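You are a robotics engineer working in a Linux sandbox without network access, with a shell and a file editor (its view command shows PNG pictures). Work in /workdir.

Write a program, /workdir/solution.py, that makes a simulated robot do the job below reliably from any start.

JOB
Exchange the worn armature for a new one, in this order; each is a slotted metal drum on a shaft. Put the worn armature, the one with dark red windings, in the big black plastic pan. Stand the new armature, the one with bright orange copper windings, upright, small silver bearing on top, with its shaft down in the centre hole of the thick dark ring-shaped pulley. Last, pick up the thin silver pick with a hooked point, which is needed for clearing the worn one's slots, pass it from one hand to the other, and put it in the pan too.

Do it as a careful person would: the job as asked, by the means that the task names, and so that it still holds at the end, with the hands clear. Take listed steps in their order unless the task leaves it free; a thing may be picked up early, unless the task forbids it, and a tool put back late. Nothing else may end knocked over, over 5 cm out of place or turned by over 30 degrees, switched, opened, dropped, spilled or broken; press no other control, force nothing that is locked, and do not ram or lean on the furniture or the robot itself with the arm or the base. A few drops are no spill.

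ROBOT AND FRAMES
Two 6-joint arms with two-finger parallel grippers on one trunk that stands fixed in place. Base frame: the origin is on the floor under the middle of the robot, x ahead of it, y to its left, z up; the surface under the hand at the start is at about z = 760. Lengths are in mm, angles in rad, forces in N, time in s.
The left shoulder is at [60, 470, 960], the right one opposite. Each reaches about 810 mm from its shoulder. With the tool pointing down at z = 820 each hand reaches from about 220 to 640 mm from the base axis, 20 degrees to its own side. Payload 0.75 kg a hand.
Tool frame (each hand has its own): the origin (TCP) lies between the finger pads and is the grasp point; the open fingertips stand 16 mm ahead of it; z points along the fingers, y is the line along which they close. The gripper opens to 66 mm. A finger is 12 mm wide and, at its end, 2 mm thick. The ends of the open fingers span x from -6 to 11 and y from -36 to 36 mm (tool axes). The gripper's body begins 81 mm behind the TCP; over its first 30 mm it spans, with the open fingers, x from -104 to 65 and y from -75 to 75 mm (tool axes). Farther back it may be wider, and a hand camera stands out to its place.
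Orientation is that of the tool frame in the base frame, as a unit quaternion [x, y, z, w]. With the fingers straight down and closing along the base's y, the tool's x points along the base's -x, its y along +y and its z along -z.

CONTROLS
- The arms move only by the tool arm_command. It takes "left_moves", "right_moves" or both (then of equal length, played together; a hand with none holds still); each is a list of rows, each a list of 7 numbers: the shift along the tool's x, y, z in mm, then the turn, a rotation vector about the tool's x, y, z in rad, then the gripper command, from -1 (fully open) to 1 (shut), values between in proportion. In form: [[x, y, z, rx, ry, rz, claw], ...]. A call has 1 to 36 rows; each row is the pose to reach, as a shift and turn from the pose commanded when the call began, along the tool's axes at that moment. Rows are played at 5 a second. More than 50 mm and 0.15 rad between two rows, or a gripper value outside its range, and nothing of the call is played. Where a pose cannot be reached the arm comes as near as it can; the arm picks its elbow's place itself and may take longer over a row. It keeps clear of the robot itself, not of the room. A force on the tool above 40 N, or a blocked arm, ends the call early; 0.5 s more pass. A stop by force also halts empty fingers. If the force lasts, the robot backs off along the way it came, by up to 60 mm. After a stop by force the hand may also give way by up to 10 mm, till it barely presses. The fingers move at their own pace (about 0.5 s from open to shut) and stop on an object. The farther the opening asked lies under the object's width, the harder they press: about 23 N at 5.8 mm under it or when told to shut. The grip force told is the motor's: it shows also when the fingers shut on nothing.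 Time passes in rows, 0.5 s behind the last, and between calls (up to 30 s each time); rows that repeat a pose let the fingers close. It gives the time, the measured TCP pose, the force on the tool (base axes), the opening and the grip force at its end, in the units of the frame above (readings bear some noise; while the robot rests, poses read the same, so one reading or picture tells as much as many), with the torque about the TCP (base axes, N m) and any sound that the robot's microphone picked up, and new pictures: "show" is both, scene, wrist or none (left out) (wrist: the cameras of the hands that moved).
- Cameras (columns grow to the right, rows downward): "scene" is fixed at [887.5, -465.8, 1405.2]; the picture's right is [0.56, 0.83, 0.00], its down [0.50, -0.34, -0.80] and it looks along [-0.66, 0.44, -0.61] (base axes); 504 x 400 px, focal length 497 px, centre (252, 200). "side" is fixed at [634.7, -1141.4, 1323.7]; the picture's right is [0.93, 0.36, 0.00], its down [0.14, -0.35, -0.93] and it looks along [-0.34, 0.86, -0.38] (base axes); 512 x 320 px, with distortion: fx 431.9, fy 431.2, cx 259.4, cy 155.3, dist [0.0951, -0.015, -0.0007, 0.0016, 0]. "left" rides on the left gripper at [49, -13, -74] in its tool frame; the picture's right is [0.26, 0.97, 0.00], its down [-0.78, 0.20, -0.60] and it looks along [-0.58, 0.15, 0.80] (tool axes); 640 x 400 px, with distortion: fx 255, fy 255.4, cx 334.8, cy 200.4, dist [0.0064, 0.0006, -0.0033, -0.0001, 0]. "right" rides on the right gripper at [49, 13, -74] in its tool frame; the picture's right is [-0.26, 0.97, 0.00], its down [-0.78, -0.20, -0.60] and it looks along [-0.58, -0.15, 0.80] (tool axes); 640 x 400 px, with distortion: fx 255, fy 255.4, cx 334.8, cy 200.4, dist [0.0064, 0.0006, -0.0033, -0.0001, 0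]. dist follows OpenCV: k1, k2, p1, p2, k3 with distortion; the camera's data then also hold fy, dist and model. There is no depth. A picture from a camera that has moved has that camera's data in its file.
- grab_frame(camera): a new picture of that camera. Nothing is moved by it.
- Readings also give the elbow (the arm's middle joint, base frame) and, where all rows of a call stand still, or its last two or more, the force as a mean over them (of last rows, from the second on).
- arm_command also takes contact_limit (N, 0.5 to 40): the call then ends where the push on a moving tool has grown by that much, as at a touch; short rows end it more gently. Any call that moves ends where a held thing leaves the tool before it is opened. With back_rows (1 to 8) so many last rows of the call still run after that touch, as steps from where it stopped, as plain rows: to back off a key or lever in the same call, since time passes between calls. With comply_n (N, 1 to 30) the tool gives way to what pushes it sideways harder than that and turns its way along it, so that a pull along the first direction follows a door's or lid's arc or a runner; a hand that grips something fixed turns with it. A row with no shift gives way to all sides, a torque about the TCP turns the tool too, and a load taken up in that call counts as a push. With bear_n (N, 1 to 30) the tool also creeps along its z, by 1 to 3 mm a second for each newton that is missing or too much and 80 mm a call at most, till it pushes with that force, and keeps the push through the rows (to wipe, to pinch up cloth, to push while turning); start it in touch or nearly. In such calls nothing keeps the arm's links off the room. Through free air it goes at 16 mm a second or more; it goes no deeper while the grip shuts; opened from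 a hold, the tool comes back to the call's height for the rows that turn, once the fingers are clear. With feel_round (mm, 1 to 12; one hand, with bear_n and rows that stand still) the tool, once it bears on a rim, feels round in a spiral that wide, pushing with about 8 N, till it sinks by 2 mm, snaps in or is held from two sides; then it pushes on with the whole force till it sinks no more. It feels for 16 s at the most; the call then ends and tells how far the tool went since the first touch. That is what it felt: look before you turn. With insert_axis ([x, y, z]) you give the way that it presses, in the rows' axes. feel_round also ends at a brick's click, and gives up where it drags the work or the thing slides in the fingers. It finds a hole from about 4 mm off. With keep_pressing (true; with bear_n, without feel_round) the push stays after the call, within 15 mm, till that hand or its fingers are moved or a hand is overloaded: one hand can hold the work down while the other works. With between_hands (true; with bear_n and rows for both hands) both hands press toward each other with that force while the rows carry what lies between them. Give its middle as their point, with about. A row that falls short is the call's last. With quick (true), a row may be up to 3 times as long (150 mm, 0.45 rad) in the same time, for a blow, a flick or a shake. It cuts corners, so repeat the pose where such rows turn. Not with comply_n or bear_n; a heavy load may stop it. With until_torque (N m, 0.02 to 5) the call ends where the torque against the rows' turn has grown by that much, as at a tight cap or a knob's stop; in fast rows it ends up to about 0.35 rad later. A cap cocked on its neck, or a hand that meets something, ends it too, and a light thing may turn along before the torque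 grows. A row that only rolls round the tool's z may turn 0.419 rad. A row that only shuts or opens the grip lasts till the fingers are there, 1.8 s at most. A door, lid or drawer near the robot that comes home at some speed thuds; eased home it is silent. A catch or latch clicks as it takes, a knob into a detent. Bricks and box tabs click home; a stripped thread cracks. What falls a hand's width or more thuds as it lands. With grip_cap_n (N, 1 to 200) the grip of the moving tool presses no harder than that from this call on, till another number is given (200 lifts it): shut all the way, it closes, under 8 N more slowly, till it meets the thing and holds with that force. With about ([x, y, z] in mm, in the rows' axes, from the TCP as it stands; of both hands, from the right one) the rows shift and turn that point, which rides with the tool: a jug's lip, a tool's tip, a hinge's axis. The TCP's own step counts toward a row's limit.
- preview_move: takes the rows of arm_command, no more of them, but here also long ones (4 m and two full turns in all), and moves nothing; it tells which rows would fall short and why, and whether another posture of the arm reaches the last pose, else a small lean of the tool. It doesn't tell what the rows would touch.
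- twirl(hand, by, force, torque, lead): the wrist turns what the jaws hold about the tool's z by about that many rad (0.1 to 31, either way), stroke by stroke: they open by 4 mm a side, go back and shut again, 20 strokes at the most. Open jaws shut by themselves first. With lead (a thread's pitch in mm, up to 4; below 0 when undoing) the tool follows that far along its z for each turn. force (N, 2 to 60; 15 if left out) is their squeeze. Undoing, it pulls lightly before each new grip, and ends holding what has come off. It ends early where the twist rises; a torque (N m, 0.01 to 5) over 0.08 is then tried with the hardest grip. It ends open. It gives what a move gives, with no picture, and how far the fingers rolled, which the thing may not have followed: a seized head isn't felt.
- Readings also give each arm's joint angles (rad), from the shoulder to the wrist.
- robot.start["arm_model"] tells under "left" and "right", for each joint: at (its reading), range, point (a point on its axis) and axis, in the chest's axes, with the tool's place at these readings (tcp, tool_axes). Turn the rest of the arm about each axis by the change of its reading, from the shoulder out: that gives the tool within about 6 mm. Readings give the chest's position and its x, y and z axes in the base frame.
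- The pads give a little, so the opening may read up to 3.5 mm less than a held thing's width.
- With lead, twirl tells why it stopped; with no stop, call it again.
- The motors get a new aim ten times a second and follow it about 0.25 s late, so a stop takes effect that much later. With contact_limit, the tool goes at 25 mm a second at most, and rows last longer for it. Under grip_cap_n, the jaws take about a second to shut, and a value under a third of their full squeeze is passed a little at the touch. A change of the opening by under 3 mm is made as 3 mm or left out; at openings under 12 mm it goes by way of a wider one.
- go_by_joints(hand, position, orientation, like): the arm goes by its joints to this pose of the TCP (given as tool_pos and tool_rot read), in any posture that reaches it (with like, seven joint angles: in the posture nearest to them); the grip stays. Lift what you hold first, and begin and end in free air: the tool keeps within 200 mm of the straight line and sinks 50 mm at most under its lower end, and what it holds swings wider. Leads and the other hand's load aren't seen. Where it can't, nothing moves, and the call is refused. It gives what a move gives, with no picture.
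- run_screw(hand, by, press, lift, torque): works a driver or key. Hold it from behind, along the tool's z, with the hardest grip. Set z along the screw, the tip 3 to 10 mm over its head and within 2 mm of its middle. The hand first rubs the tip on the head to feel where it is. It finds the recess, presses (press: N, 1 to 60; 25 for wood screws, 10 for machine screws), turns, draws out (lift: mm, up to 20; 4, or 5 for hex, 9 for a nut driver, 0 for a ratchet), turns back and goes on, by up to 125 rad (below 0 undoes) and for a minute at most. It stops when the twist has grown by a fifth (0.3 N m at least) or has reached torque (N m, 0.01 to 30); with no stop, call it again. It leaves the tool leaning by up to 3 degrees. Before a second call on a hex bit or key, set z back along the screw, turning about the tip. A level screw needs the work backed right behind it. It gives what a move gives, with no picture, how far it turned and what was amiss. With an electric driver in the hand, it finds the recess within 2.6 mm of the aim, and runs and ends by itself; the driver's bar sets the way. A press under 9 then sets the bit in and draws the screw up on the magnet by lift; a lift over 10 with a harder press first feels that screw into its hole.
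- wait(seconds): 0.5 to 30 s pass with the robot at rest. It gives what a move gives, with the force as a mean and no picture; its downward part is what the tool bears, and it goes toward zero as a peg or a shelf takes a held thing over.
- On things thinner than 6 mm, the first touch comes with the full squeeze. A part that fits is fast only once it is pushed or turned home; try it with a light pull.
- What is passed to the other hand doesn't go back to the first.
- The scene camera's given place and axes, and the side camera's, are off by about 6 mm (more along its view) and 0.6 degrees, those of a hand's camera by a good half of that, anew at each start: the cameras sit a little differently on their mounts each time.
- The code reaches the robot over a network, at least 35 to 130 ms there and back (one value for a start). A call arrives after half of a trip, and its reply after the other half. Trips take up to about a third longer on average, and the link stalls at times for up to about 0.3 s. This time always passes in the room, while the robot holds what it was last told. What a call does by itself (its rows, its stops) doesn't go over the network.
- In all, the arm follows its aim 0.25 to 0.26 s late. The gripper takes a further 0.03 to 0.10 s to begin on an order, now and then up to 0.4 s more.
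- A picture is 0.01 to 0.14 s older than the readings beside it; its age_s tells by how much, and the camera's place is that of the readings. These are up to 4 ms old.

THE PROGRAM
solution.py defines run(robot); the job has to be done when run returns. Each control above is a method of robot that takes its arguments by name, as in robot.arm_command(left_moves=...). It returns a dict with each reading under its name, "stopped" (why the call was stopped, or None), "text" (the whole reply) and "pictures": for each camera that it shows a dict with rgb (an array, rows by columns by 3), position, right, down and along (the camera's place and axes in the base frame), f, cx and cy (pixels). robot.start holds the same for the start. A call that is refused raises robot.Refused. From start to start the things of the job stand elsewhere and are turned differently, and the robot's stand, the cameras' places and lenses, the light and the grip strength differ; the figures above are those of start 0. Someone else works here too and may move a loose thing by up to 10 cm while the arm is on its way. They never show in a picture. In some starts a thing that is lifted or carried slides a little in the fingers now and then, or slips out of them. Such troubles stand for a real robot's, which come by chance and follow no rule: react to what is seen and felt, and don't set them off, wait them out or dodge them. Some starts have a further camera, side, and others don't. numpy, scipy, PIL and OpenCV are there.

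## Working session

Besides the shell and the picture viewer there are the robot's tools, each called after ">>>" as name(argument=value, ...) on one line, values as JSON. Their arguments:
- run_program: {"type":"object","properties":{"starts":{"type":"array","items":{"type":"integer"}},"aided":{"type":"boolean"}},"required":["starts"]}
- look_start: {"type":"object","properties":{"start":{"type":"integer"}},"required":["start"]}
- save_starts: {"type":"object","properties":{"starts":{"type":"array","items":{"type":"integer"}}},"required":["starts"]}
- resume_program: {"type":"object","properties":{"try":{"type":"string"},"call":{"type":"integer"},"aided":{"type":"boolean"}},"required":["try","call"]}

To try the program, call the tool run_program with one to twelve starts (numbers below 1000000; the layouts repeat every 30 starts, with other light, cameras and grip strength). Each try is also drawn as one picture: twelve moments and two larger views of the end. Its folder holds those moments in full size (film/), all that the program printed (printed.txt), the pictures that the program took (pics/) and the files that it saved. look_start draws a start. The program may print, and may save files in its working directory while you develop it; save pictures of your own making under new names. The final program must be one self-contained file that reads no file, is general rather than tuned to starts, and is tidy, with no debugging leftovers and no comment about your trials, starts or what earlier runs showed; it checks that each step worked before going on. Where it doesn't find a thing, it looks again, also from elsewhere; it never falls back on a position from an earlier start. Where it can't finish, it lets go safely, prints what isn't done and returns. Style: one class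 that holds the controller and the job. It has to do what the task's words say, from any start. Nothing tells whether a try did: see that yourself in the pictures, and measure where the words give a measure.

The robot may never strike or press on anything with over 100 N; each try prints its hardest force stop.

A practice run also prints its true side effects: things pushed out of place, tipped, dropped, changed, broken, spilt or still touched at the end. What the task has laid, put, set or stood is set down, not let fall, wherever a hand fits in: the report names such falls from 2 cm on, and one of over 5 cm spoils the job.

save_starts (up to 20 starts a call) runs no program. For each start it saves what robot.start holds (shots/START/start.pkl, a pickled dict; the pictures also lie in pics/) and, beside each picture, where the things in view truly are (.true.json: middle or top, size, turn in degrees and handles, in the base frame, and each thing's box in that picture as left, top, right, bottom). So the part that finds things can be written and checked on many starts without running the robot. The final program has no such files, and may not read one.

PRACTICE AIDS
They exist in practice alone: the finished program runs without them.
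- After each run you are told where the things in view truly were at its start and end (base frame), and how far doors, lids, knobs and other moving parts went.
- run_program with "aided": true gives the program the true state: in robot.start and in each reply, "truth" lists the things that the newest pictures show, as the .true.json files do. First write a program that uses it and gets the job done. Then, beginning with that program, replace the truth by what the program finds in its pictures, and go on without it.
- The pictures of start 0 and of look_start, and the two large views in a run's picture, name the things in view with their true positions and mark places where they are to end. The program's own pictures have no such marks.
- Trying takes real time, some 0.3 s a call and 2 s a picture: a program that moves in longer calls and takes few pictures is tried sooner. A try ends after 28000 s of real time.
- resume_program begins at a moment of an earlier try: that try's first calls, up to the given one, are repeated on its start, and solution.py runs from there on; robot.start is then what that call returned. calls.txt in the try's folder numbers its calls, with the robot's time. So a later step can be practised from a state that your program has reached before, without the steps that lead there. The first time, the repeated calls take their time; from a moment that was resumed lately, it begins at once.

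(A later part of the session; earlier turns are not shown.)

```bash
sed -n 1,480p /workdir/solution.py
```

```text
"""Exchange a worn armature for a new one, then hand over the hook pick and put it in the pan.

Things are found by fitting their shapes to the camera pictures. The same fits calibrate the hand cameras and the
joints while the robot works. Every step is repeated until a fresh look shows it done.

A pose is a pair of a rotation matrix and a place. Lengths are in mm, angles in rad.
"""
from itertools import product
from types import SimpleNamespace

import cv2
import numpy as np
from scipy.integrate import cumulative_trapezoid
from scipy.ndimage import gaussian_filter1d
from scipy.spatial.transform import Rotation

BENCH = 760.0
PAN_FLOOR = BENCH + 4.5
PULLEY_TOP = BENCH + 36
UP = np.array([0.0, 0.0, 1.0])


# Geometry and the shapes of things

def unit(v):
    return np.asarray(v, float) / max(np.linalg.norm(v), 1e-9)


def rot(v):
    """Rotation matrix of a rotation vector."""
    return cv2.Rodrigues(np.array(v, float))[0]


def rotvec(R):
    return Rotation.from_matrix(R).as_rotvec()


def swing(a, b):
    """The smallest rotation that turns direction a into direction b."""
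    n = np.cross(unit(a), unit(b))
    return rot(unit(n) * np.arctan2(np.linalg.norm(n), unit(a) @ unit(b)))


def heading(v):
    return np.arctan2(v[1], v[0])


def ring(r, z):
    a = np.arange(40) * np.pi / 20
    return np.c_[r * np.cos(a), r * np.sin(a), np.full(40, z)]


def rounded(length, width, r, z):
    a = (np.arange(4)[:, None] + np.linspace(0, 1, 7)).ravel() * np.pi / 2
    corner = np.repeat([[1, 1], [-1, 1], [-1, -1], [1, -1]], 7, axis=0) * [length / 2 - r, width / 2 - r]
    return np.c_[corner + r * np.c_[np.cos(a), np.sin(a)], np.full(28, z)]


def turned(*steps):
    """A body of revolution as a stack of convex parts: (points, material)."""
    return [(np.vstack([ring(r0, z0), ring(r1, z1)]), material) for z0, r0, z1, r1, material in steps]


def armature(winding):
    return turned((0, 4.7, 34, 4.7, 'shaft'), (34, 27.7, 44, 31, winding), (44, 38, 64, 38, 'metal'),
                  (64, 31.4, 72.5, 29.3, winding), (72.5, 20, 81, 14, winding), (81, 13, 91.5, 13, 'commutator'),
                  (95.5, 11, 103, 11, 'metal'), (103, 4.7, 110, 4.7, 'shaft'))


MODELS = {
    'worn': armature('wine'),
    'new': armature('copper'),
    'pulley': turned((0, 52, 35, 52, 'black'), (36, 40.3, 36, 40.3, 'plate'), (35, 22.5, 35, 22.5, 'seal'),
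                     (35, 17.5, 35, 17.5, 'bore')),
    'pan': [(np.vstack([rounded(191, 131, 24, 0), rounded(220, 160, 30, 55), rounded(220, 160, 30, 58)]), 'black')],
}
PICK = [(points[:, [2, 0, 1]], material)
        for points, material in turned((-52, 1.5, -25.5, 1.5, 'shank'), (-25.5, 3.5, 25.5, 3.5, 'handle'))]
FINGER = np.array([[-2, 0, 16], [8.1, 0, 16], [-2, 2.05, 16], [7.8, 2.05, 16], [-21.7, 5.5, -38],
                   [22.1, 5.5, -38], [-21.7, 25.7, -38], [18.65, 25.7, -38]])
FINGER_ROOT = np.array([[x, y, z] for x in (-23, 23) for y in (4, 28) for z in (-38, -62)])


def fingers(gap, parts=(FINGER,)):
    return [((part + [0, gap / 2 - 0.1, 0]) * [1, side, 1], 'black') for side in (1, -1) for part in parts]


# Pictures

def ramp(x, low, high):
    return np.clip((x - low) / (high - low), 0, 1)


def camera(picture):
    """An undistorted picture with its pinhole camera; free marks the pixels that may be used."""
    K = np.array([[picture['f'], 0, picture['cx'] - 0.5],
                  [0, picture.get('fy', picture['f']), picture['cy'] - 0.5], [0, 0, 1]])
    rgb = picture['rgb']
    if 'dist' in picture:
        maps = cv2.initUndistortRectifyMap(K, np.array(picture['dist'], float), None, K, rgb.shape[1::-1], cv2.CV_32FC1)
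        rgb = cv2.remap(rgb, *maps, cv2.INTER_CUBIC, borderMode=cv2.BORDER_REPLICATE)
    u, _, vt = np.linalg.svd(np.array([picture['right'], picture['down'], picture['along']], float))
    cam = SimpleNamespace(K=K, R=u @ vt, p=np.array(picture['position'], float), rgb=rgb,
                          free=np.ones(rgb.shape[:2], np.uint8))
    smooth = cv2.GaussianBlur(rgb.astype(np.float32), (0, 0), 0.6)
    mix = np.float32([[1 / 3, 1, 0], [1 / 3, -1, 1], [1 / 3, 0, -1]])
    cam.level, cam.tone = smooth / 255 @ mix, np.log(smooth + 6) @ mix
    strip = sample(cam.tone, project(cam, level_grid([230, -520], [480, 520], 5, BENCH)), cv2.INTER_NEAREST)
    warmth = strip[..., 1] + strip[..., 2]
    wood = (strip[..., 0] > 4.5) & (strip[..., 0] < 5.4) & (warmth > 0.25) & (warmth < 0.7)
    cam.tone -= np.median(strip[wood], axis=0) if wood.sum() > 100 else np.float32([5.1, 0.25, 0.2])
    light, red, yellow = cam.tone.transpose(2, 0, 1)
    cam.looks = {
        'copper': ramp(red, 0.15, 0.35) * ramp(yellow, 0.03, 0.15) * ramp(red - yellow / 2, 0.05, 0.15),
        'wine': (ramp(red - yellow, 0.15, 0.3) * ramp(red, -0.05, 0.05) * ramp(yellow, 0.15, 0.05)
                 * ramp(light, -0.6, -0.9)),
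        'black': ramp(light, -0.45, -0.8) * ramp(red, 0.2, 0.08),
        'plate': ramp(yellow, -0.1, -0.18) * ramp(red, 0.15, 0.05) * ramp(light, -1.5, -1.1) * ramp(light, 0.3, 0.1),
        'metal': ramp(light, -0.1, -0.4) * ramp(red, 0.35, 0.2),
        'bench': ramp(light, -0.6, -0.3) * ramp(red, 0.22, 0.1),
    }
    return cam


def level_grid(low, high, step, z):
    x, y = np.meshgrid(np.arange(low[0], high[0] + 0.01, step), np.arange(low[1], high[1] + 0.01, step))
    return np.dstack([x, y, np.full_like(x, z)])


def project(cam, points):
    q = (points - cam.p) @ (cam.K @ cam.R).T
    return q[..., :2] / np.maximum(q[..., 2:], 1.0)


def ray(cam, pixel):
    return unit(cam.R.T @ np.linalg.solve(cam.K, [pixel[0], pixel[1], 1.0]))


def on_level(cam, pixel, z):
    d = ray(cam, pixel)
    return cam.p + d * (z - cam.p[2]) / min(d[2], -0.05)


def sample(image, pixels, method=cv2.INTER_LINEAR):
    pixels = np.float32(pixels)
    return cv2.remap(image, pixels[..., 0], pixels[..., 1], method)


def render(cam, model, R, p):
    """For each pixel, the number (from 1) of the model's part that shows there."""
    parts = np.zeros(cam.free.shape, np.uint8)
    height = (cam.p - p) @ R[:, 2]
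    below = sum(points[:, 2].min() < height for points, _ in model)
    for i in [*range(len(model) - 1, below - 1, -1), *range(below)]:
        corners = np.clip(project(cam, model[i][0] @ R.T + p), -4000, 4000)
        cv2.fillConvexPoly(parts, cv2.convexHull(np.int32(corners * 16 + 0.5)), i + 1, cv2.LINE_8, 4)
    return parts


def blank(cam, model, R, p, margin=2):
    """Leave the pixels that a model covers out of use."""
    cam.free[cv2.dilate(render(cam, model, R, p), np.ones((2 * margin + 1,) * 2)) > 0] = 0


def edges(cam, model, R, p, reach, skip=()):
    """Visible outline points of a model: place, normal, offset of the nearest edge (px), weight, part."""
    parts, rows = render(cam, model, R, p), [np.zeros((0, 8))]
    materials = np.array([''] + [material for _, material in model])
    steps = np.arange(-np.ceil(reach) - 2, np.ceil(reach) + 2.1, 0.5)
    for i, (points, material) in enumerate(model):
        world = points @ R.T + p
        hull = world[cv2.convexHull(np.float32(project(cam, world)), returnPoints=False).ravel()]
        hull = np.vstack([hull, hull[:1]])
        depth = (hull - cam.p) @ cam.R[2]
        if material in skip or len(hull) < 4 or depth.min() < 10:
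            continue
        sides = np.diff(project(cam, hull), axis=0)
        lengths = np.linalg.norm(sides, axis=1) + 1e-9
        run = np.r_[0, np.cumsum(lengths)]
        count = int(np.clip(run[-1] / 2.5, 16, 300))
        at = (np.arange(count) + 0.5) * run[-1] / count
        j = np.searchsorted(run, at) - 1
        share = (at - run[j]) / lengths[j]
        share = share / depth[j + 1] / (share / depth[j + 1] + (1 - share) / depth[j])
        place = hull[j] + (hull[j + 1] - hull[j]) * share[:, None]
        pixel, tangent = project(cam, place)[:, None], (sides[j] / lengths[j, None])[:, None]
        normal = tangent[..., ::-1] * [1, -1]
        line = pixel + normal * steps[:, None]
        inner, outer = sample(parts, pixel + normal * [[-1.2], [1.2]], cv2.INTER_NEAREST).T
        usable = sample(cam.free, line, cv2.INTER_NEAREST).all(axis=1)
        shown = usable & (inner == i + 1) & (materials[outer] != material)
        if shown.sum() < 3:
            continue
        strip = sum(sample(cam.level, line + tangent * shift) for shift in (-0.8, 0, 0.8)) / 3
        rise = (strip[:, 4:] - strip[:, :-4]) * [1, 1.5, 1.5] * shown[:, None, None]
        rise = gaussian_filter1d(rise, 1.6, axis=0, mode='wrap')
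        rise = np.linalg.norm(rise, axis=2) / np.maximum(gaussian_filter1d(shown * 1.0, 1.6, mode='wrap'), 0.3)[:, None]
        peaks = (rise[:, 1:-1] >= rise[:, 2:]) & (rise[:, 1:-1] > rise[:, :-2])
        worth = peaks * np.sqrt(rise[:, 1:-1]) * np.exp(-0.75 * (steps[3:-3] / reach) ** 2)
        k, n = worth.argmax(axis=1) + 1, np.arange(count)
        before, peak, after = rise[n, k - 1], rise[n, k], rise[n, k + 1]
        bend = np.minimum(before - 2 * peak + after, -1e-6)
        offset = steps[k + 2] + np.clip(0.25 * (before - after) / bend, -0.5, 0.5)
        weight = np.clip(peak / (strip[n, k + 2, 0] + 0.15) / 0.2, 0, 1) * peaks.any(axis=1)
        weight *= min(1, run[-1] / count / 2.5)
        rows.append(np.c_[place, normal[:, 0], offset, weight, np.full(count, i)][shown])
    return np.vstack(rows)


def edge_jacobian(cam, found, centre):
    """Pixels that each outline point moves along its normal per shift (mm) and turn about centre (rad)."""
    M = cam.K @ cam.R
    q, normal = (found[:, :3] - cam.p) @ M.T, found[:, 3:5]
    shift = (normal @ M[:2] - (normal * q[:, :2]).sum(axis=1)[:, None] / q[:, 2:] * M[2]) / q[:, 2:]
    return np.c_[shift, np.cross(found[:, :3] - centre, shift)]


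def fit(cam, model, R, p, spread, reaches=(6, 4, 3, 2, 2, 1.5), skip=(), keep=None):
    """Move a model onto the picture's edges; spread is how far its shift and turn are known already."""
    prior, total = np.diag(1 / np.square(spread)), np.zeros(6)
    middle = np.vstack([points for points, _ in model]).mean(axis=0)
    support, info, found = 0.0, prior, np.zeros((0, 8))
    for reach in reaches:
        found = edges(cam, model, R, p, reach, skip)
        if keep:
            found = found[keep((found[:, :3] - p) @ R)]
        if len(found) < 12:
            return SimpleNamespace(R=R, p=p, support=0.0, info=prior, found=found)
        centre = R @ middle + p
        J, weight = edge_jacobian(cam, found, centre), found[:, 6]
        for _ in range(4):
            info = (J.T * weight) @ J / 4
            step = np.linalg.solve(info + prior, (J.T * weight) @ found[:, 5] / 4 - prior @ total)
            weight = found[:, 6] / (1 + np.square((found[:, 5] - J @ step) / (0.3 + reach / 4)))
        total += step
        R = rot(step[3:]) @ R
        p, support = centre + step[:3] - R @ middle, weight.mean()
    return SimpleNamespace(R=R, p=p, support=support, info=info, found=found)


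def evidence(found, chance=0.22):
    """How many of a fit's outline points lie on edges, beyond those that would by chance."""
    return (found.support - chance) * len(found.found)


def mount_error(cam, gap):
    """Where a camera, given in its tool frame, truly sees the fingers."""
    model = fingers(gap)

    def keep(points):
        return points[:, 2] > np.where(points[:, 0] < 0, -34, -10)

    outline = edges(cam, model, np.eye(3), np.zeros(3), 1)
    outline = outline[keep(outline)][::3]
    shifts = np.mgrid[-18:18.1:1.5, -12:12.1:1.2, -18:18.1:1.5].reshape(3, -1).T
    pixels, bright = project(cam, outline[:, :3] + shifts[:, None]), cv2.GaussianBlur(cam.level[..., 0], (0, 0), 1.2)
    contrast = sample(bright, pixels + 2.5 * outline[:, 3:5]) - sample(bright, pixels - 2.5 * outline[:, 3:5])
    shift = shifts[np.clip(contrast, -0.1, 0.25).mean(axis=1).argmax()]
    return fit(cam, model, np.eye(3), shift, [20, 20, 20, 0.006, 0.006, 0.006], (4, 3, 2, 1.5, 1.5), keep=keep)


# Finding things

# The colour that gives a thing away, with the height and radius of that patch.
SIGNS = {'worn': ('wine', 55, 30), 'new': ('copper', 55, 30), 'pulley': ('plate', 36, 42), 'pan': ('black', 35, 85)}
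LYING = (0.92, np.pi / 2, 2.18)  # Tilts at which an armature rests on its shaft, its drum alone and its bearing.
FIXED_SPREAD = (15, 15, 2, 0.01, 0.01, 0.1)


def points_of(model):
    return np.vstack([points for points, _ in model])


def resting(name, place, floor):
    """The poses in which a thing can rest on a level floor with its middle over a place."""
    turns = [np.eye(3)]
    if name == 'pan':
        turns = [rot(UP * yaw) for yaw in np.arange(20) * np.pi / 20]
    elif name != 'pulley':
        turns += [rot(UP * yaw) @ rot([0, tilt, 0]) for tilt in LYING for yaw in np.arange(24) * np.pi / 12]
    points = points_of(MODELS[name])
    return [(R, np.r_[place[:2] - 55 * R[:2, 2], floor - (points @ R[2]).min()]) for R in turns]


def match(cam, name, poses, slack):
    """Colour agreement (0 to 1) and pose, best first, of poses that may shift across the view by up to slack."""
    model, (sign, _, radius) = MODELS[name], SIGNS[name]
    middle = points_of(model).mean(axis=0)
    centre = np.mean([R @ middle + p for R, p in poses], axis=0)
    scale, distance = (30 + radius) / 32, np.linalg.norm(centre - cam.p)
    pad, f = int(slack / scale), distance / scale
    aimed = SimpleNamespace(K=np.array([[f, 0, 48], [0, f, 48], [0, 0, 1]]), p=cam.p, free=np.ones((96, 96)),
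                            R=cam.R @ swing(cam.R[2], centre - cam.p).T)
    u, v = np.meshgrid(*[np.arange(-48 - pad, 48 + pad)] * 2)
    sight = np.dstack([u * scale, v * scale, np.full(u.shape, distance)]) @ aimed.R
    pixels = project(cam, cam.p + sight)
    kinds = [sign, 'black' if name == 'pulley' else 'metal', 'bench']
    seen = np.dstack([sample((2 * cam.looks[kind] - 1) * cam.free, pixels) for kind in kinds])
    if name == 'pan':
        seen[cam.p[0] + sight[..., 0] * (BENCH + 58 - cam.p[2]) / np.minimum(sight[..., 2], -1) < 175] = 0
    results = []
    for R, p in poses:
        parts = render(aimed, model, R, p)
        wanted = np.float32([[0, 0, 0]] + [[m == kinds[0], 0.6 * (m == kinds[1]), 0] for _, m in model])[parts]
        wanted[..., 2] = 0.3 * ((cv2.dilate(parts, np.ones((7, 7))) > 0) & (parts == 0))
        _, score, _, (x, y) = cv2.minMaxLoc(cv2.matchTemplate(seen, wanted, cv2.TM_CCORR))
        results.append((score, score / max(wanted.sum(), 1), R, p + np.array([x - pad, y - pad, 0]) * scale @ aimed.R))
    return [result[1:] for result in sorted(results, key=lambda result: -result[0])]


def seeds(cam, name):
    """Places on the bench that show a patch of the thing's colour and size."""
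    sign, height, radius = SIGNS[name]
    grid = level_grid([222, -720], [720, 720], 6, BENCH + height)
    view = sample(cam.looks[sign] * cam.free, project(cam, grid))
    patch = cv2.GaussianBlur(view, (0, 0), radius / 12) - cv2.GaussianBlur(view, (0, 0), radius / 4)
    peaks = (patch == cv2.dilate(patch, np.ones((13, 13)))) & (patch > 0.08)
    return grid[peaks][np.argsort(-patch[peaks])][:3]


def best_of(*fits):
    return max(filter(None, fits), key=lambda found: found.worth, default=None)


def refine(cam, name, poses, slack, spread):
    """The best fit that starts from one of these poses, or None."""
    best, needed = None, 0.33 if name == 'pan' else 0.4
    for colour, R, p in match(cam, name, poses, slack)[:3]:
        if colour > 0.15:
            found = fit(cam, MODELS[name], R, p, spread, (5, 3, 2, 2, 1.5))
            found.worth = found.support + colour / 2
            if found.support > needed and (best is None or found.worth > best.worth):
                best = found
    return best


def find(cam, name, spread, floor=BENCH):
    """The thing at rest as this picture shows it, or None."""
    results, points = [], points_of(MODELS[name])
    for seed in seeds(cam, name):
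        colour, R, p = match(cam, name, resting(name, seed, floor), 40)[0]
        if colour > 0.1:
            height = floor - (points @ R[2]).min() + 55 * R[2, 2]
            place = on_level(cam, project(cam, p + 55 * R[:, 2]), height)
            results.append(refine(cam, name, resting(name, place, floor), 12, spread))
    return best_of(*results)


def right_way_round(cam, name, found, spread):
    """An armature's drum fits either way; its thin ends decide."""
    def ends(option):
        *_, offset, weight, _ = option.found[np.isin(option.found[:, 7], (0, 5, 6, 7))].T
        return (weight / (1 + np.square(offset / 0.7)) - 0.3).sum()

    twin = fit(cam, MODELS[name], found.R @ rot([0, np.pi, 0]), found.p + 108 * found.R[:, 2], spread)
    return twin if twin.support > 0.4 and ends(twin) > ends(found) + 4 else found


def oddness(cam, pixels, step, in_pan):
    """How much each of a grid's pixels stands out the way bare steel does, and how little it is bare ground."""
    tone = np.dstack([cam.tone[..., 0] * 50, (cam.tone[..., 1] + cam.tone[..., 2]) * 150])
    tone, size = sample(tone + 160, pixels).transpose(2, 0, 1), int(13 / step) * 2 + 1
    light, warmth = (t - cv2.medianBlur(np.uint8(np.clip(t, 0, 255)), size) for t in tone)
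    if in_pan:
        return ramp(light, 8, 22), ramp(light, 8, 22)
    odd = np.clip(ramp(np.abs(light), 4, 16) + ramp(-warmth, 4, 16), 0, 1)
    return odd, np.maximum(odd, 0.7 - sample(cam.looks['bench'], pixels))


def trace_pick(cam, low, high, step, yaws, in_pan=False, shown=1.0):
    """Score and pose (middle of the handle, x away from the hook) of the likeliest pick in a level area."""
    grid = level_grid(np.subtract(low, 76), np.add(high, 76), step, (PAN_FLOOR if in_pan else BENCH) + 3.5)
    pixels, half, best = project(cam, grid), int(76 / step), (-9.0, None)
    free = np.float32(sample(cam.free, pixels, cv2.INTER_NEAREST))
    steel, clutter = oddness(cam, pixels, step, in_pan)
    steel, clutter = np.float32(steel * free), np.float32(np.where(free, clutter, 0.25))
    u, v = np.meshgrid(*[np.arange(-half, half + 1) * step] * 2)

    def mean(image, weights):
        return cv2.matchTemplate(image, np.float32(weights / weights.sum()), cv2.TM_CCORR)

    for yaw in yaws:
        x, y = u * np.cos(yaw) + v * np.sin(yaw), v * np.cos(yaw) - u * np.sin(yaw)
        radius = np.where(x > -25.5, 3.5, 1.7)
        body = ramp(np.abs(x + 15.2), 41.2, 40.2) * ramp(np.abs(y) - radius, 1, -1) / np.sqrt(radius)
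        sides = [mean(clutter, (np.abs(side * y - radius - 4.2) < 3) & (np.abs(x + 13) < 39)) for side in (1, -1)]
        ends = mean(clutter, (np.abs(y) < 4) & ((np.abs(x - 32) < 5) | (np.abs(x + 70) < 5)))
        scores = mean(steel, body) / np.maximum(mean(free, body), shown) - 0.9 * np.maximum(*sides) - 0.6 * ends
        _, score, _, (i, j) = cv2.minMaxLoc(scores)
        if score > best[0]:
            best = score, (rot(UP * yaw), grid[j + half, i + half])
    return best


def taper(cam, R, p):
    """How much more steel shows across the supposed handle than across the supposed shank, from -1 to 1."""
    widths = []
    for start in (-50, -5):
        pixels = project(cam, level_grid([start, -12], [start + 18, 12], 0.5, 0) @ R.T + p)
        if sample(cam.free, pixels, cv2.INTER_NEAREST).mean() < 0.9:
            return 0.0
        warmth = sample(cam.tone, pixels)[..., 1:].sum(axis=2).mean(axis=1)
        widths.append(np.maximum(np.median(warmth) - warmth[8:-8], 0).sum() + 0.1)
    return np.clip(np.log(widths[1] / widths[0]), -1, 1)


def find_pick(cam, low, high, in_pan=False):
    """Score and pose of the pick lying in an area."""
    _, (R, p) = trace_pick(cam, low, high, 1.6, np.arange(60) * np.pi / 30, in_pan)
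    middle, yaws = p[:2] - 15 * R[:2, 0], heading(R[:, 0]) + np.arange(-0.075, 0.08, 0.025)
    ways = [trace_pick(cam, middle - 28, middle + 28, 0.7, yaws + turn, in_pan) for turn in (0, np.pi)]
    return max(ways, key=lambda way: way[0] + (0 if in_pan else 0.3 * taper(cam, *way[1])))


def follow_pick(cam, pose):
    """Score and pose of the pick close to where it was seen last; partly hidden, it says little about its ends."""
    last, yaws = pose[1], heading(pose[0][:, 0]) + np.arange(-0.2, 0.21, 0.025)
    score, (R, p) = trace_pick(cam, last[:2] - 20, last[:2] + 20, 0.7, yaws, shown=0.65)
    along = (p - last) @ R[:, 0]
    return score, (R, p + R[:, 0] * (np.clip(along, -4, 4) - along))


# The arms

DOWN = np.diag([-1.0, 1.0, -1.0])
SIDEWAYS = np.array([0.0, 1.0, 0.0])
JOINT_AXES = np.array([UP, SIDEWAYS, SIDEWAYS, UP, SIDEWAYS, UP])
JOINT_LOW = np.array([-2.9, -1.5, 0.45, -2.8, 0.3, -2.8])
JOINT_HIGH = np.array([2.9, 1.36, 2.7, 2.8, 2.05, 2.8])
JOINT_ERROR = np.radians([1.5, 0.7, 0.7, 3.0, 1.5, 3.0])
# What each joint stays behind its aim after moving back and forward, and the parts of it that grow with the lever.
LAG = np.array([[-1, 14, -8, -1, -4, -1], [1, 19, 5, 1, 3, 1]]) * 1e-3
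OWN_SAG = np.array([[0, 8.4, 0, 0, 0, 0], [0, 2, 0, 0, 0, 0]]) * 1e-5
LOAD_SAG = np.array([[0, 2.8, 1.5, 3, 2, 0], [0, 1.2, 1, 3, 2, 0]]) * 1e-5


def forward(arm, q):
    """Tool orientation and place for six joint angles, with each joint's axis and a point on it."""
    R, p, axes, points = np.eye(3), arm.shoulder, [], []
    for axis, angle, length in zip(JOINT_AXES, q, (0, arm.links[0], 0, arm.links[1], 0, arm.links[2])):
        axes.append(R @ axis)
        points.append(p)
        R = R @ rot(axis * angle)
        p = p + R[:, 2] * length
    return R, p, np.array(axes), np.array(points)


def inverse(arm, R, p, straightest=0.1):
    """Joint angles for a tool pose, elbow up; out of reach, the arm is stretched towards it."""
    upper, fore, hand = arm.links
    wrist = p - R[:, 2] * hand - arm.shoulder
    bend = np.arccos(np.clip((wrist @ wrist - upper ** 2 - fore ** 2) / (2 * upper * fore), -1, np.cos(straightest)))
    waist = np.arctan2(wrist[1], wrist[0])
    lift = np.arctan2(np.hypot(*wrist[:2]), wrist[2]) - np.arctan2(fore * np.sin(bend), upper + fore * np.cos(bend))
    W = (rot(UP * waist) @ rot(SIDEWAYS * (lift + bend))).T @ R
    return np.array([waist, lift, bend, np.arctan2(W[1, 2], W[0, 2]), np.arccos(np.clip(W[2, 2], -1, 1)),
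                     np.arctan2(W[2, 1], -W[2, 0])])


def friction(arm, q):
    """The lags of the joints after moving back and after moving forward."""
    _, p, axes, points = forward(arm, q)
    return LAG + (OWN_SAG + LOAD_SAG * (arm.held in ARMATURES)) * np.cross(axes, p - points)[:, 2]


# Poses and holds

ARMATURES = ('worn', 'new')
LABELS = {'worn': 'worn armature', 'new': 'new armature', 'pulley': 'pulley', 'pan': 'pan', 'pick': 'pick'}
PLATE_FRONT, PLATE_TOP = 181.0, 838.0  # The plate that carries the arms.
LOOSE, FIRM = 12, 200  # Limits of the grip force: an armature swings in the first and is held fast in the second.
BARE_STRIP = np.array([-205.0, 85.0])  # From the pulley to the bench's front edge and to the tools at its back.
PINCH = np.array([3.0, 0.0, 14.0])  # Between the fingertips, in the tool frame.
# Upright cylinders (radius, bottom, top) that enclose a thing, and points on the gripper's body.
SOLIDS = {'worn': ((13, 0, 110), (38, 34, 80)), 'new': ((13, 0, 110), (38, 34, 73)), 'pulley': ((52, 0, 36),),
          'pick': ((62, -4, 4),)}
BODY = np.vstack([np.mgrid[-104:66:16.9, -75:76:15, -111:-80:30].reshape(3, -1).T,
                  np.mgrid[-60:61:30, -50:51:25, -231:-130:30].reshape(3, -1).T])
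# The two places at which an armature can be pinched: a frame with z away from the drum, the width there, the opening
# to come in with, the length to the other end, the most that the fingers can slant across the axis, and the tilt at
```

```bash
sed -n 480,960p /workdir/solution.py
```

```text
# to come in with, the length to the other end, the most that the fingers can slant across the axis, and the tilt at
# which it rests on that other end.
NECK = SimpleNamespace(frame=(np.eye(3), UP * 87), width=26, gap=44, length=87, slant=1.35, rest=LYING[0])
STUB = SimpleNamespace(frame=(rot(SIDEWAYS * np.pi), UP * 11), width=9, gap=30, length=99, slant=1.75,
                       rest=np.pi - LYING[2])
NECK_PITCHES = np.arange(-0.1, 0.85, 0.1)
SHAFT, HOLE = 25, 28  # Heights on the armature's axis and on the pulley's that meet when it stands in the hole.


def compose(a, b):
    return a[0] @ b[0], a[0] @ b[1] + a[1]


def invert(a):
    return a[0].T, -a[0].T @ a[1]


def raised(pose, height):
    return pose[0], pose[1] + UP * height


def backed(pose, distance):
    return pose[0], pose[1] - pose[0][:, 2] * distance


def leaning(yaw, pitch=0.0, roll=0.0):
    """Tool orientation whose fingers lean from straight down by pitch towards yaw, and sideways by roll."""
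    return rot(UP * yaw) @ rot([0, -pitch, 0]) @ rot([roll, 0, 0]) @ DOWN


def tilt_of(R):
    return np.arccos(np.clip(R[2, 2], -1, 1))


def pitch_of(axis):
    """How far the fingers lean against an axis, given in the tool frame, that points back at the hand."""
    return np.arctan2(-axis[0], -axis[2])


def cheapest(options):
    """The cheapest (cost, choice) pair; the choice is None if none is possible."""
    cost, choice = min(options, key=lambda option: option[0], default=(np.inf, None))
    return cost, choice if cost < np.inf else None


def pivoted(pose, angle):
    """A pose in the tool frame, turned about the line that joins the fingertips."""
    R = rot(SIDEWAYS * angle)
    return compose((R, PINCH - R @ PINCH), pose)


def displaced(a, b):
    """Whether two poses of a thing differ by more than a second look could explain."""
    return np.linalg.norm(a[1] - b[1]) > 18 or np.linalg.norm(rotvec(a[0].T @ b[0])) > 0.35


def pinch(end, spin, pitch, depth=0.0):
    """Tool pose, in an armature's frame, that pinches one of its ends."""
    R = leaning(spin, pitch)
    return compose(end.frame, (R, R @ (UP * depth - PINCH)))


def squared(pose):
    """A round thing's pose in the hand, spun about its own axis so that its y is the closing line."""
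    z = pose[0][:, 2]
    x = unit(np.cross(SIDEWAYS, z))
    return np.c_[x, np.cross(z, x), z], pose[1]


def laid(R, p):
    """A lying armature's pose, spun about its own axis so that its y is level."""
    return rot(UP * heading(R[:, 2])) @ rot(SIDEWAYS * tilt_of(R)), p


def outline(name, pose):
    """Points on the surface of a thing."""
    points = np.linspace([-63, 0, 0], [26, 0, 0], 8) if name == 'pick' else points_of(MODELS[name])[::4]
    return points @ pose[0].T + pose[1]


class Exchange:
    """Controller and job.

    things holds the pose in which each resting thing was seen last, marks its pose as the scene camera shows it.
    state holds the errors of both arms' joint readings and the places of the standing things, doubt their covariance.
    """

    def __init__(self, robot):
        self.robot, self.reply = robot, robot.start
        self.arms = self.left, self.right = self.new_arm('left', 0), self.new_arm('right', 6)
        self.slots = {'worn': 12, 'new': 14, 'pulley': 16}
        self.state = np.zeros(18)
        self.doubt = np.diag(np.r_[JOINT_ERROR, JOINT_ERROR, np.full(6, 500.0)] ** 2)
        self.things, self.marks, self.passed = {}, {}, False
        self.front = self.back = None

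    def new_arm(self, name, slot):
        model = self.reply['arm_model'][name]
        points = np.array([*model['point'], model['tcp']])[1::2]
        points = points @ self.reply['chest axes'] + self.reply['chest position']
        arm = SimpleNamespace(name=name, slot=slice(slot, slot + 6), shoulder=points[0], side=np.sign(points[0, 1]),
                              links=np.linalg.norm(np.diff(points, axis=0), axis=1), gap=66.0, unsure=0.5,
                              mount=None, held=None, end=None, grasp=None)
        arm.aim = self.reading(arm)
        return arm

    def other(self, arm):
        return self.left if arm is self.right else self.right

    # Readings

    def reading(self, arm):
        return (Rotation.from_quat(self.reply[arm.name + '_tool_rot']).as_matrix(),
                np.array(self.reply[arm.name + '_tool_pos'], float))

    def joints(self, arm):
        return inverse(arm, *self.reading(arm)) + self.state[arm.slot]

    def pose(self, arm):
        return forward(arm, self.joints(arm))[:2]

    def opening(self, arm):
        return self.reply[arm.name + '_finger_gap']

    def holding(self, arm):
        """Whether the fingers still have their thing; if not, it is expected on the bench below."""
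        if arm.held and self.opening(arm) < (1.5 if arm.held == 'pick' else 5):
            print(f'The {LABELS[arm.held]} slipped out of the fingers.')
            self.things[arm.held] = np.eye(3), np.r_[self.pose(arm)[1][:2], BENCH]
            arm.held = None
        return bool(arm.held)

    # Motion

    def play(self, arm, steps, **options):
        """Send (pose, opening) steps as rows; False if the robot ended them early."""
        for first in range(0, len(steps), 36):
            rows, chunk = [], steps[first:first + 36]
            for pose, gap in chunk:
                R, p = compose(invert(arm.aim), pose)
                rows.append([*map(float, p), *map(float, rotvec(R)), float(1 - gap / 33)])
            self.reply = self.robot.arm_command(**{arm.name + '_moves': rows}, **options)
            arm.aim, arm.gap = chunk[-1]
            if self.reply['stopped'] or 'out of reach' in self.reply['text']:
                for halted in self.arms:
                    halted.aim, halted.unsure = self.reading(halted), 1.0
                return False
        return True

    def follow(self, arm, postures, gap):
        """Aim at a series of joint postures, in rows that are short enough for the robot."""
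        aims = [arm.aim]
        for q in postures:
            (R0, p0), (R, p) = aims[-1], forward(arm, q - self.state[arm.slot])[:2]
            turn = rotvec(R0.T @ R)
            parts = int(max(np.linalg.norm(p - p0) / 48, np.linalg.norm(turn) / 0.145)) + 1
            aims += [(R0 @ rot(turn * k / parts), p0 + (p - p0) * k / parts) for k in range(1, parts + 1)]
        return self.play(arm, [(aim, gap) for aim in aims[1:] + aims[-1:]])

    @staticmethod
    def path(arm, start, goal, shares):
        """Poses along a straight line, turned as the joints would turn them."""
        a, b = inverse(arm, *start), inverse(arm, *goal)
        return [(forward(arm, a + (b - a) * s)[0], start[1] + (goal[1] - start[1]) * s) for s in shares]

    def move(self, arm, *goals, speed=28.0, gap=None, touching=False):
        """Go through poses, aiming ahead of each joint by what its friction holds back."""
        here, q, postures = self.pose(arm), self.joints(arm), []
        lag = inverse(arm, *arm.aim) + self.state[arm.slot] - q
        # A loaded arm at full stretch needs nearly all its strength to rise, so it is spared small lifts.
        spared = arm.held in ARMATURES and q[2] < 1.05 and all(inverse(arm, *goal)[1] > q[1] - 0.022 for goal in goals)
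        for goal in goals:
            turn = np.abs(inverse(arm, *goal) - q).max()
            count = int(1.5 * max(np.linalg.norm(goal[1] - here[1]), 220 * turn) / speed) + 1
            for pose in self.path(arm, here, goal, 0.5 - 0.5 * np.cos(np.pi * np.arange(1, count + 1) / count)):
                change, (back, ahead) = inverse(arm, *pose, JOINT_LOW[2]) - q, friction(arm, q)
                if spared:
                    change[1] = max(change[1], 0)
                lag = np.clip(lag, np.where(change > 3e-4, ahead, back - 0.015),
                              np.where(change < -3e-4, back, ahead + 0.015))
                q = q + change
                postures.append(q + lag)
            here = goal
        if not self.follow(arm, postures, arm.gap if gap is None else gap):
            return False
        if not touching and len(postures) > 2:
            # The commanded pose is known only roughly, above all after a stop; a miss in free air shows its error.
            arm.aim = forward(arm, inverse(arm, *arm.aim) + arm.unsure * (self.joints(arm) - q))[:2]
            arm.unsure = max(0.7 * arm.unsure, 0.15)
        return True

    def settle(self, arm, goal, speed=14.0):
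        """Go to a pose and correct until the readings agree with it."""
        for _ in range(4):
            if not self.move(arm, goal, speed=speed) or np.linalg.norm(self.pose(arm)[1] - goal[1]) < 2:
                return

    def ease(self, arm):
        """Stop pressing, without moving."""
        q = self.joints(arm)
        self.follow(arm, [q + friction(arm, q).mean(axis=0)], arm.gap)

    def grip(self, arm, *gaps):
        return self.play(arm, [(arm.aim, gap) for gap in gaps])

    def squeeze(self, arm, force):
        self.play(arm, [(arm.aim, 0)] * 3, grip_cap_n=force)

    def touch_down(self, arm, goal, give, gap=None):
        """Lower onto a surface that should stop the hand at goal, until the shoulder gives way by about this angle."""
        self.settle(arm, raised(goal, 8))
        press = give * np.linalg.norm((goal[1] - arm.shoulder)[:2])
        target = raised(goal, -press)
        for _ in range(4):
            played = self.move(arm, target, speed=5, gap=gap, touching=True)
            short = self.pose(arm)[1][2] - target[1][2]
            if not played or short > 0.6 * press + 0.5:
                return
            target = raised(target, min(short, 0) - 0.8 * press)

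    def travel(self, arm, goal, level=935.0, gap=None):
        """Go over the things on the bench: up, across and down."""
        for speed in (28, 16):
            here = self.pose(arm)
            rise, drop = level - here[1][2], level - goal[1][2]
            route = [raised(here, rise)] * int(rise > 8) + [raised(goal, drop)] * int(drop > 8)
            if self.move(arm, *route, goal, speed=speed, gap=gap) or (arm.held and not self.holding(arm)):
                return

    def carry(self, arm, goal):
        """Take the held thing to a pose on the lowest level that clears what is in between; False if that fails."""
        for speed in (18, 12, 12):
            ends = self.pose(arm), goal
            lowest = [outline(arm.held, compose(pose, arm.grasp))[:, 2].min() - BENCH for pose in ends]
            for level in (40, 62, 85, 115, 145):
                start, end = (raised(pose, max(level - low, 0)) for pose, low in zip(ends, lowest))
                route = self.path(arm, start, end, np.linspace(0.1, 1, 10))
                if min(self.clearance(outline(arm.held, compose(pose, arm.grasp))) for pose in route) > 20:
                    break
            self.move(arm, start, end, goal, speed=speed)
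            if not self.holding(arm) or np.linalg.norm(self.pose(arm)[1] - goal[1]) < 25:
                return bool(arm.held)
        return False

    def let_go(self, arm, gap):
        """Open the fingers gently and draw them straight back."""
        if arm.held:
            self.things[arm.held], arm.held = compose(self.pose(arm), arm.grasp), None
        self.ease(arm)
        self.grip(arm, min(self.opening(arm) + 3, gap), gap, gap)
        self.move(arm, backed(self.pose(arm), 60), speed=16)

    def park(self, arm):
        _, y, z = self.pose(arm)[1]
        if arm.side * y < 410 or z < 940:
            self.travel(arm, (leaning(0), np.array([320, 450 * arm.side, 1000.0])))

    # Planning

    @staticmethod
    def strain(arm, pose):
        """A cost for the posture that reaches a pose; infinite if there is none."""
        q = inverse(arm, *pose)
        if (q < JOINT_LOW).any() or (q > JOINT_HIGH).any():
            return np.inf
        cramp = np.maximum(0.35 - np.minimum(q - JOINT_LOW, JOINT_HIGH - q), 0)
        stretch = max(1.05 - q[2], 0)
        return 0.05 * (q[3] ** 2 + 0.5 * q[5] ** 2) + 3 * cramp @ cramp + 60 * stretch ** 3

    def clearance(self, points, ignore=()):
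        """The least distance from points to the things on the bench."""
        least = np.maximum(points[:, 0] - PLATE_FRONT, points[:, 2] - PLATE_TOP).min()
        for name, (R, p) in self.things.items():
            if name in ignore:
                continue
            x, y, z = ((points - p) @ R).T
            if name == 'pan':
                outside = np.c_[np.abs(x) - 75, np.abs(y) - 45]
                wall = np.linalg.norm(np.maximum(outside, 0), axis=1) - 20 - np.clip(z, 0, 58) / 5
                least = min(least, np.maximum(np.abs(wall) - 4, z - 58).min())
            for radius, low, high in SOLIDS.get(name, ()):
                least = min(least, np.max([np.hypot(x, y) - radius, low - z, z - high], axis=0).min())
        return least

    def hand_cost(self, arm, pose, gap, ignore=()):
        """A cost for putting a hand at a pose, by its posture, the room around it and the tools behind the pulley."""
        cost = self.strain(arm, pose)
        if cost == np.inf:
            return cost
        R, p = pose
        body = BODY @ R.T + p
        jaws = np.vstack([np.linspace(part[:4], 1.6 * part[4:] - 0.6 * part[:4], 9).reshape(-1, 3)
                          for part, _ in fingers(gap)])
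        behind = np.maximum(self.back - body[:, 0], body[:, 2] - BENCH - 120).min()
        room = min(self.clearance(body), self.clearance(jaws @ R.T + p, ignore) + 4, body[:, 2].min() - BENCH - 5)
        return cost + (np.inf if room < 3 else (max(22 - min(room, behind), 0) / 15) ** 2)

    def middle(self, name):
        R, p = self.things[name]
        return p + R[:, 2] * {'pick': 0, 'pulley': 30}.get(name, 55)

    def in_pan(self, points, margin=0.0):
        R, p = self.things['pan']
        return bool((np.abs((points - p) @ R) < [105 + margin, 75 + margin, 64]).all())

    def bench_places(self):
        """Places on the bare part of the bench."""
        places = level_grid([self.front + 70, -360], [self.back - 95, 360], 40, BENCH).reshape(-1, 3)
        return [place for place in places if 'pan' not in self.things or not self.in_pan(place, 40)]

    # Seeing

    def calibrate_camera(self, arm):
        """Measure where the hand camera sits, from the fingers against the bare bench."""
        best = -1.0
        for x, y, yaw, pitch in ((310, 560, 0.5, 0), (300, 640, 0.9, 0), (280, 480, 1.2, -0.2), (380, 560, 0.5, 0.7)):
            self.travel(arm, (leaning(arm.side * yaw, pitch), np.array([x, arm.side * y, 960.0])), gap=66)
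            cam, (R, p) = self.picture(arm.name), self.reading(arm)
            cam.R, cam.p = cam.R @ R, (cam.p - p) @ R
            found = mount_error(cam, self.opening(arm))
            if found.support > best:
                best, arm.mount = found.support, compose(invert((found.R, found.p)), (cam.R.T, cam.p))
            if best > 0.88:
                return

    def picture(self, source):
        return camera(self.robot.grab_frame(camera=source)['pictures'][source])

    def own_view(self, arm):
        """A picture from a hand's camera, placed in its tool frame, with its fingers masked."""
        cam = self.picture(arm.name)
        cam.R, cam.p = arm.mount[0].T, arm.mount[1]
        blank(cam, fingers(self.opening(arm), (FINGER, FINGER_ROOT)), np.eye(3), np.zeros(3))
        return cam

    def view(self, arm):
        """A picture from a hand's camera, placed by the calibrated arm, with its fingers and load masked."""
        cam = self.own_view(arm)
        if arm.held in ARMATURES:
            blank(cam, MODELS[arm.held], *arm.grasp, 8)
        return self.placed(arm, cam)

    def placed(self, arm, cam):
        R, cam.p = compose(self.pose(arm), arm.mount)
        cam.R = R.T
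        return cam

    def learn(self, arm, name, found):
        """Kalman step on the joint errors and the place of a thing that stands upright on the bench."""
        k, middle = self.slots[name], points_of(MODELS[name]).mean(axis=0)
        centre, (_, _, axes, points) = found.R @ middle + found.p, forward(arm, self.joints(arm))
        H = np.zeros((5, len(self.state)))
        H[:3, arm.slot], H[3:, arm.slot], H[:2, k:k + 2] = np.cross(axes, centre - points).T, axes.T[:2], -np.eye(2)
        miss = np.r_[centre - [*self.state[k:k + 2], BENCH + middle[2]], np.cross(UP, found.R[:, 2])[:2]]
        sight = centre - compose(self.pose(arm), arm.mount)[1]
        noise = np.linalg.inv(found.info + np.diag([1e-3] * 3 + [10] * 3))[:5, :5]
        noise += np.diag([0.8] * 3 + [0.012] * 2) ** 2
        noise[:3, :3] += np.outer(sight, sight) * (0.012 ** 2) + np.eye(3) * (sight @ sight) * 0.003 ** 2
        self.doubt[arm.slot, arm.slot] += np.diag(JOINT_ERROR / 25) ** 2
        for shifted in (1.0, 100.0):
            self.doubt[k:k + 2, k:k + 2] += np.eye(2) * shifted ** 2
            spread = self.doubt @ H.T
            weight = np.linalg.inv(H @ spread + noise)
            if miss @ weight @ miss < 22:
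                self.state -= spread @ weight @ miss
                self.doubt -= spread @ weight @ spread.T
                return True
        return False

    def on_support(self, name, place):
        """Whether an armature at this place may be standing on the pulley or in the pan."""
        over_pulley = 'pulley' in self.things and np.linalg.norm((place - self.things['pulley'][1])[:2]) < 60
        return name in ARMATURES and (over_pulley or ('pan' in self.things and self.in_pan(place)))

    def spot(self, arm, name, cam=None):
        """Find a resting thing in a hand camera's picture and note where it is."""
        cam = cam or self.view(arm)
        if name == 'pick':
            return self.spot_pick(cam, 0.46)
        spread, found = (20, 20, 12, 0.1, 0.1, 0.15), None
        close = name in ARMATURES and name in self.things and np.linalg.norm(self.middle(name) - cam.p) < 215
        if name in self.things:
            found = refine(cam, name, [self.things[name]], 36, spread)
        if close:
            still = fit(cam, MODELS[name], *self.things[name], spread)
            still.worth = still.support + 0.2
            found = best_of(found, still)
        for floor in (BENCH, PULLEY_TOP) if name in ARMATURES else (BENCH,):
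            if not close and (found is None or found.worth < 0.8):
                found = best_of(found, find(cam, name, spread, floor))
        if found is None or found.worth < 0.62:
            return False
        if name in ARMATURES and not close:
            found = right_way_round(cam, name, found, spread)
        upright = tilt_of(found.R) < 0.35
        if name in self.slots and upright and not self.on_support(name, found.p) and self.learn(arm, name, found):
            self.placed(arm, cam)
            self.things[name] = np.eye(3), np.r_[self.state[self.slots[name]:][:2], BENCH]
        elif name == 'pan':
            self.things[name] = rot(UP * heading(found.R[:, 0])), np.r_[found.p[:2], BENCH]
        elif upright or name == 'pulley':
            middle = points_of(MODELS[name]).mean(axis=0)
            self.things[name] = np.eye(3), found.p + found.R @ middle - middle
        else:
            self.things[name] = laid(found.R, found.p)
        return True

    def spot_pick(self, cam, needed):
        """Find the pick on the bare part of the bench and note where it is."""
        for name in MODELS.keys() & self.things.keys():
            blank(cam, MODELS[name], *self.things[name])
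        low, high = (self.front + 10, -560), (self.back - 40, 560)
        searches = [(needed, lambda: find_pick(cam, low, high))]
        if 'pick' in self.things:
            last = self.things['pick']
            searches.insert(0, (needed, lambda: find_pick(cam, *np.clip(last[1][:2] + [[-40], [40]], low, high))))
            if np.linalg.norm(last[1] - cam.p) < 200:
                searches = [(0.33, lambda: follow_pick(cam, last))]
        for least, search in searches:
            score, pose = search()
            if score > least and self.front < pose[1][0] < self.back - 30:
                self.things['pick'] = pose
                return True
        return False

    def overview(self, *names):
        """Rough places of things from the fixed cameras."""
        for name in names:
            self.things.pop(name, None)
        for source in ('scene', 'side'):
            missing = [name for name in names if name not in self.things]
            if missing and source in self.robot.start['pictures']:
                cam = self.picture(source)
                for name in missing:
                    if name == 'pick':
                        self.spot_pick(cam, 0.42)
                    elif (found := find(cam, name, FIXED_SPREAD)) and found.worth > 0.68:
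                        self.things[name] = found.R, found.p
                        if source == 'scene':
                            self.marks[name] = found.R, found.p

    def shifted(self, name):
        """Whether the scene camera no longer shows a thing where it showed it last."""
        cam, mark, support = self.picture('scene'), self.marks.get(name), 0.0
        if mark:
            support = fit(cam, MODELS[name], *mark, (1, 1, 0.5, 0.002, 0.002, 0.01), (2, 1.5)).support
        if support > 0.5:
            return False
        found = find(cam, name, FIXED_SPREAD)
        if not found or found.worth < 0.68:
            return support < 0.35
        self.marks[name] = found.R, found.p
        moved = np.linalg.norm(found.p - (mark or self.things[name])[1]) > (8 if mark else 25)
        if moved:
            self.things[name] = self.marks[name]
        return moved

    def look_at(self, arm, place, distance, yaw=0.0):
        """Bring a place into the clear part of a hand camera's picture; with a load, that is off to one side."""
        loaded, turns, options = arm.held in ARMATURES, np.arange(-0.9, 1, 0.3), []
        if loaded:
            aims = [(turn ** 2, rot(UP * turn) @ self.pose(arm)[0], side) for turn in turns for side in (-0.72, 0.72)]
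        else:
            aims = [(pitch ** 2 + turn ** 2, leaning(0.6 * heading(place - arm.shoulder) + yaw + turn, pitch), 0)
                    for turn in turns for pitch in np.arange(-0.3, 0.95, 0.1)]
        for cost, R, side in aims:
            pose = R, place - R @ (arm.mount[1] + arm.mount[0] @ unit([side, -0.45, 1]) * distance)
            pose = raised(pose, max((950 if loaded else 925) - pose[1][2], 0))
            options.append((cost + self.strain(arm, pose), pose))
        _, pose = cheapest(options)
        if pose and loaded:
            self.carry(arm, pose)
        elif pose:
            self.travel(arm, pose, gap=None if arm.held else 60)
        return self.view(arm)

    def look_again(self, arm, name, yaw=0.0):
        """The picture in which a thing was found near where it was, or None."""
        if name in self.things:
            cam = self.look_at(arm, self.middle(name), {'pan': 350, 'pick': 235}.get(name, 250), yaw)
            if self.spot(arm, name, cam):
```

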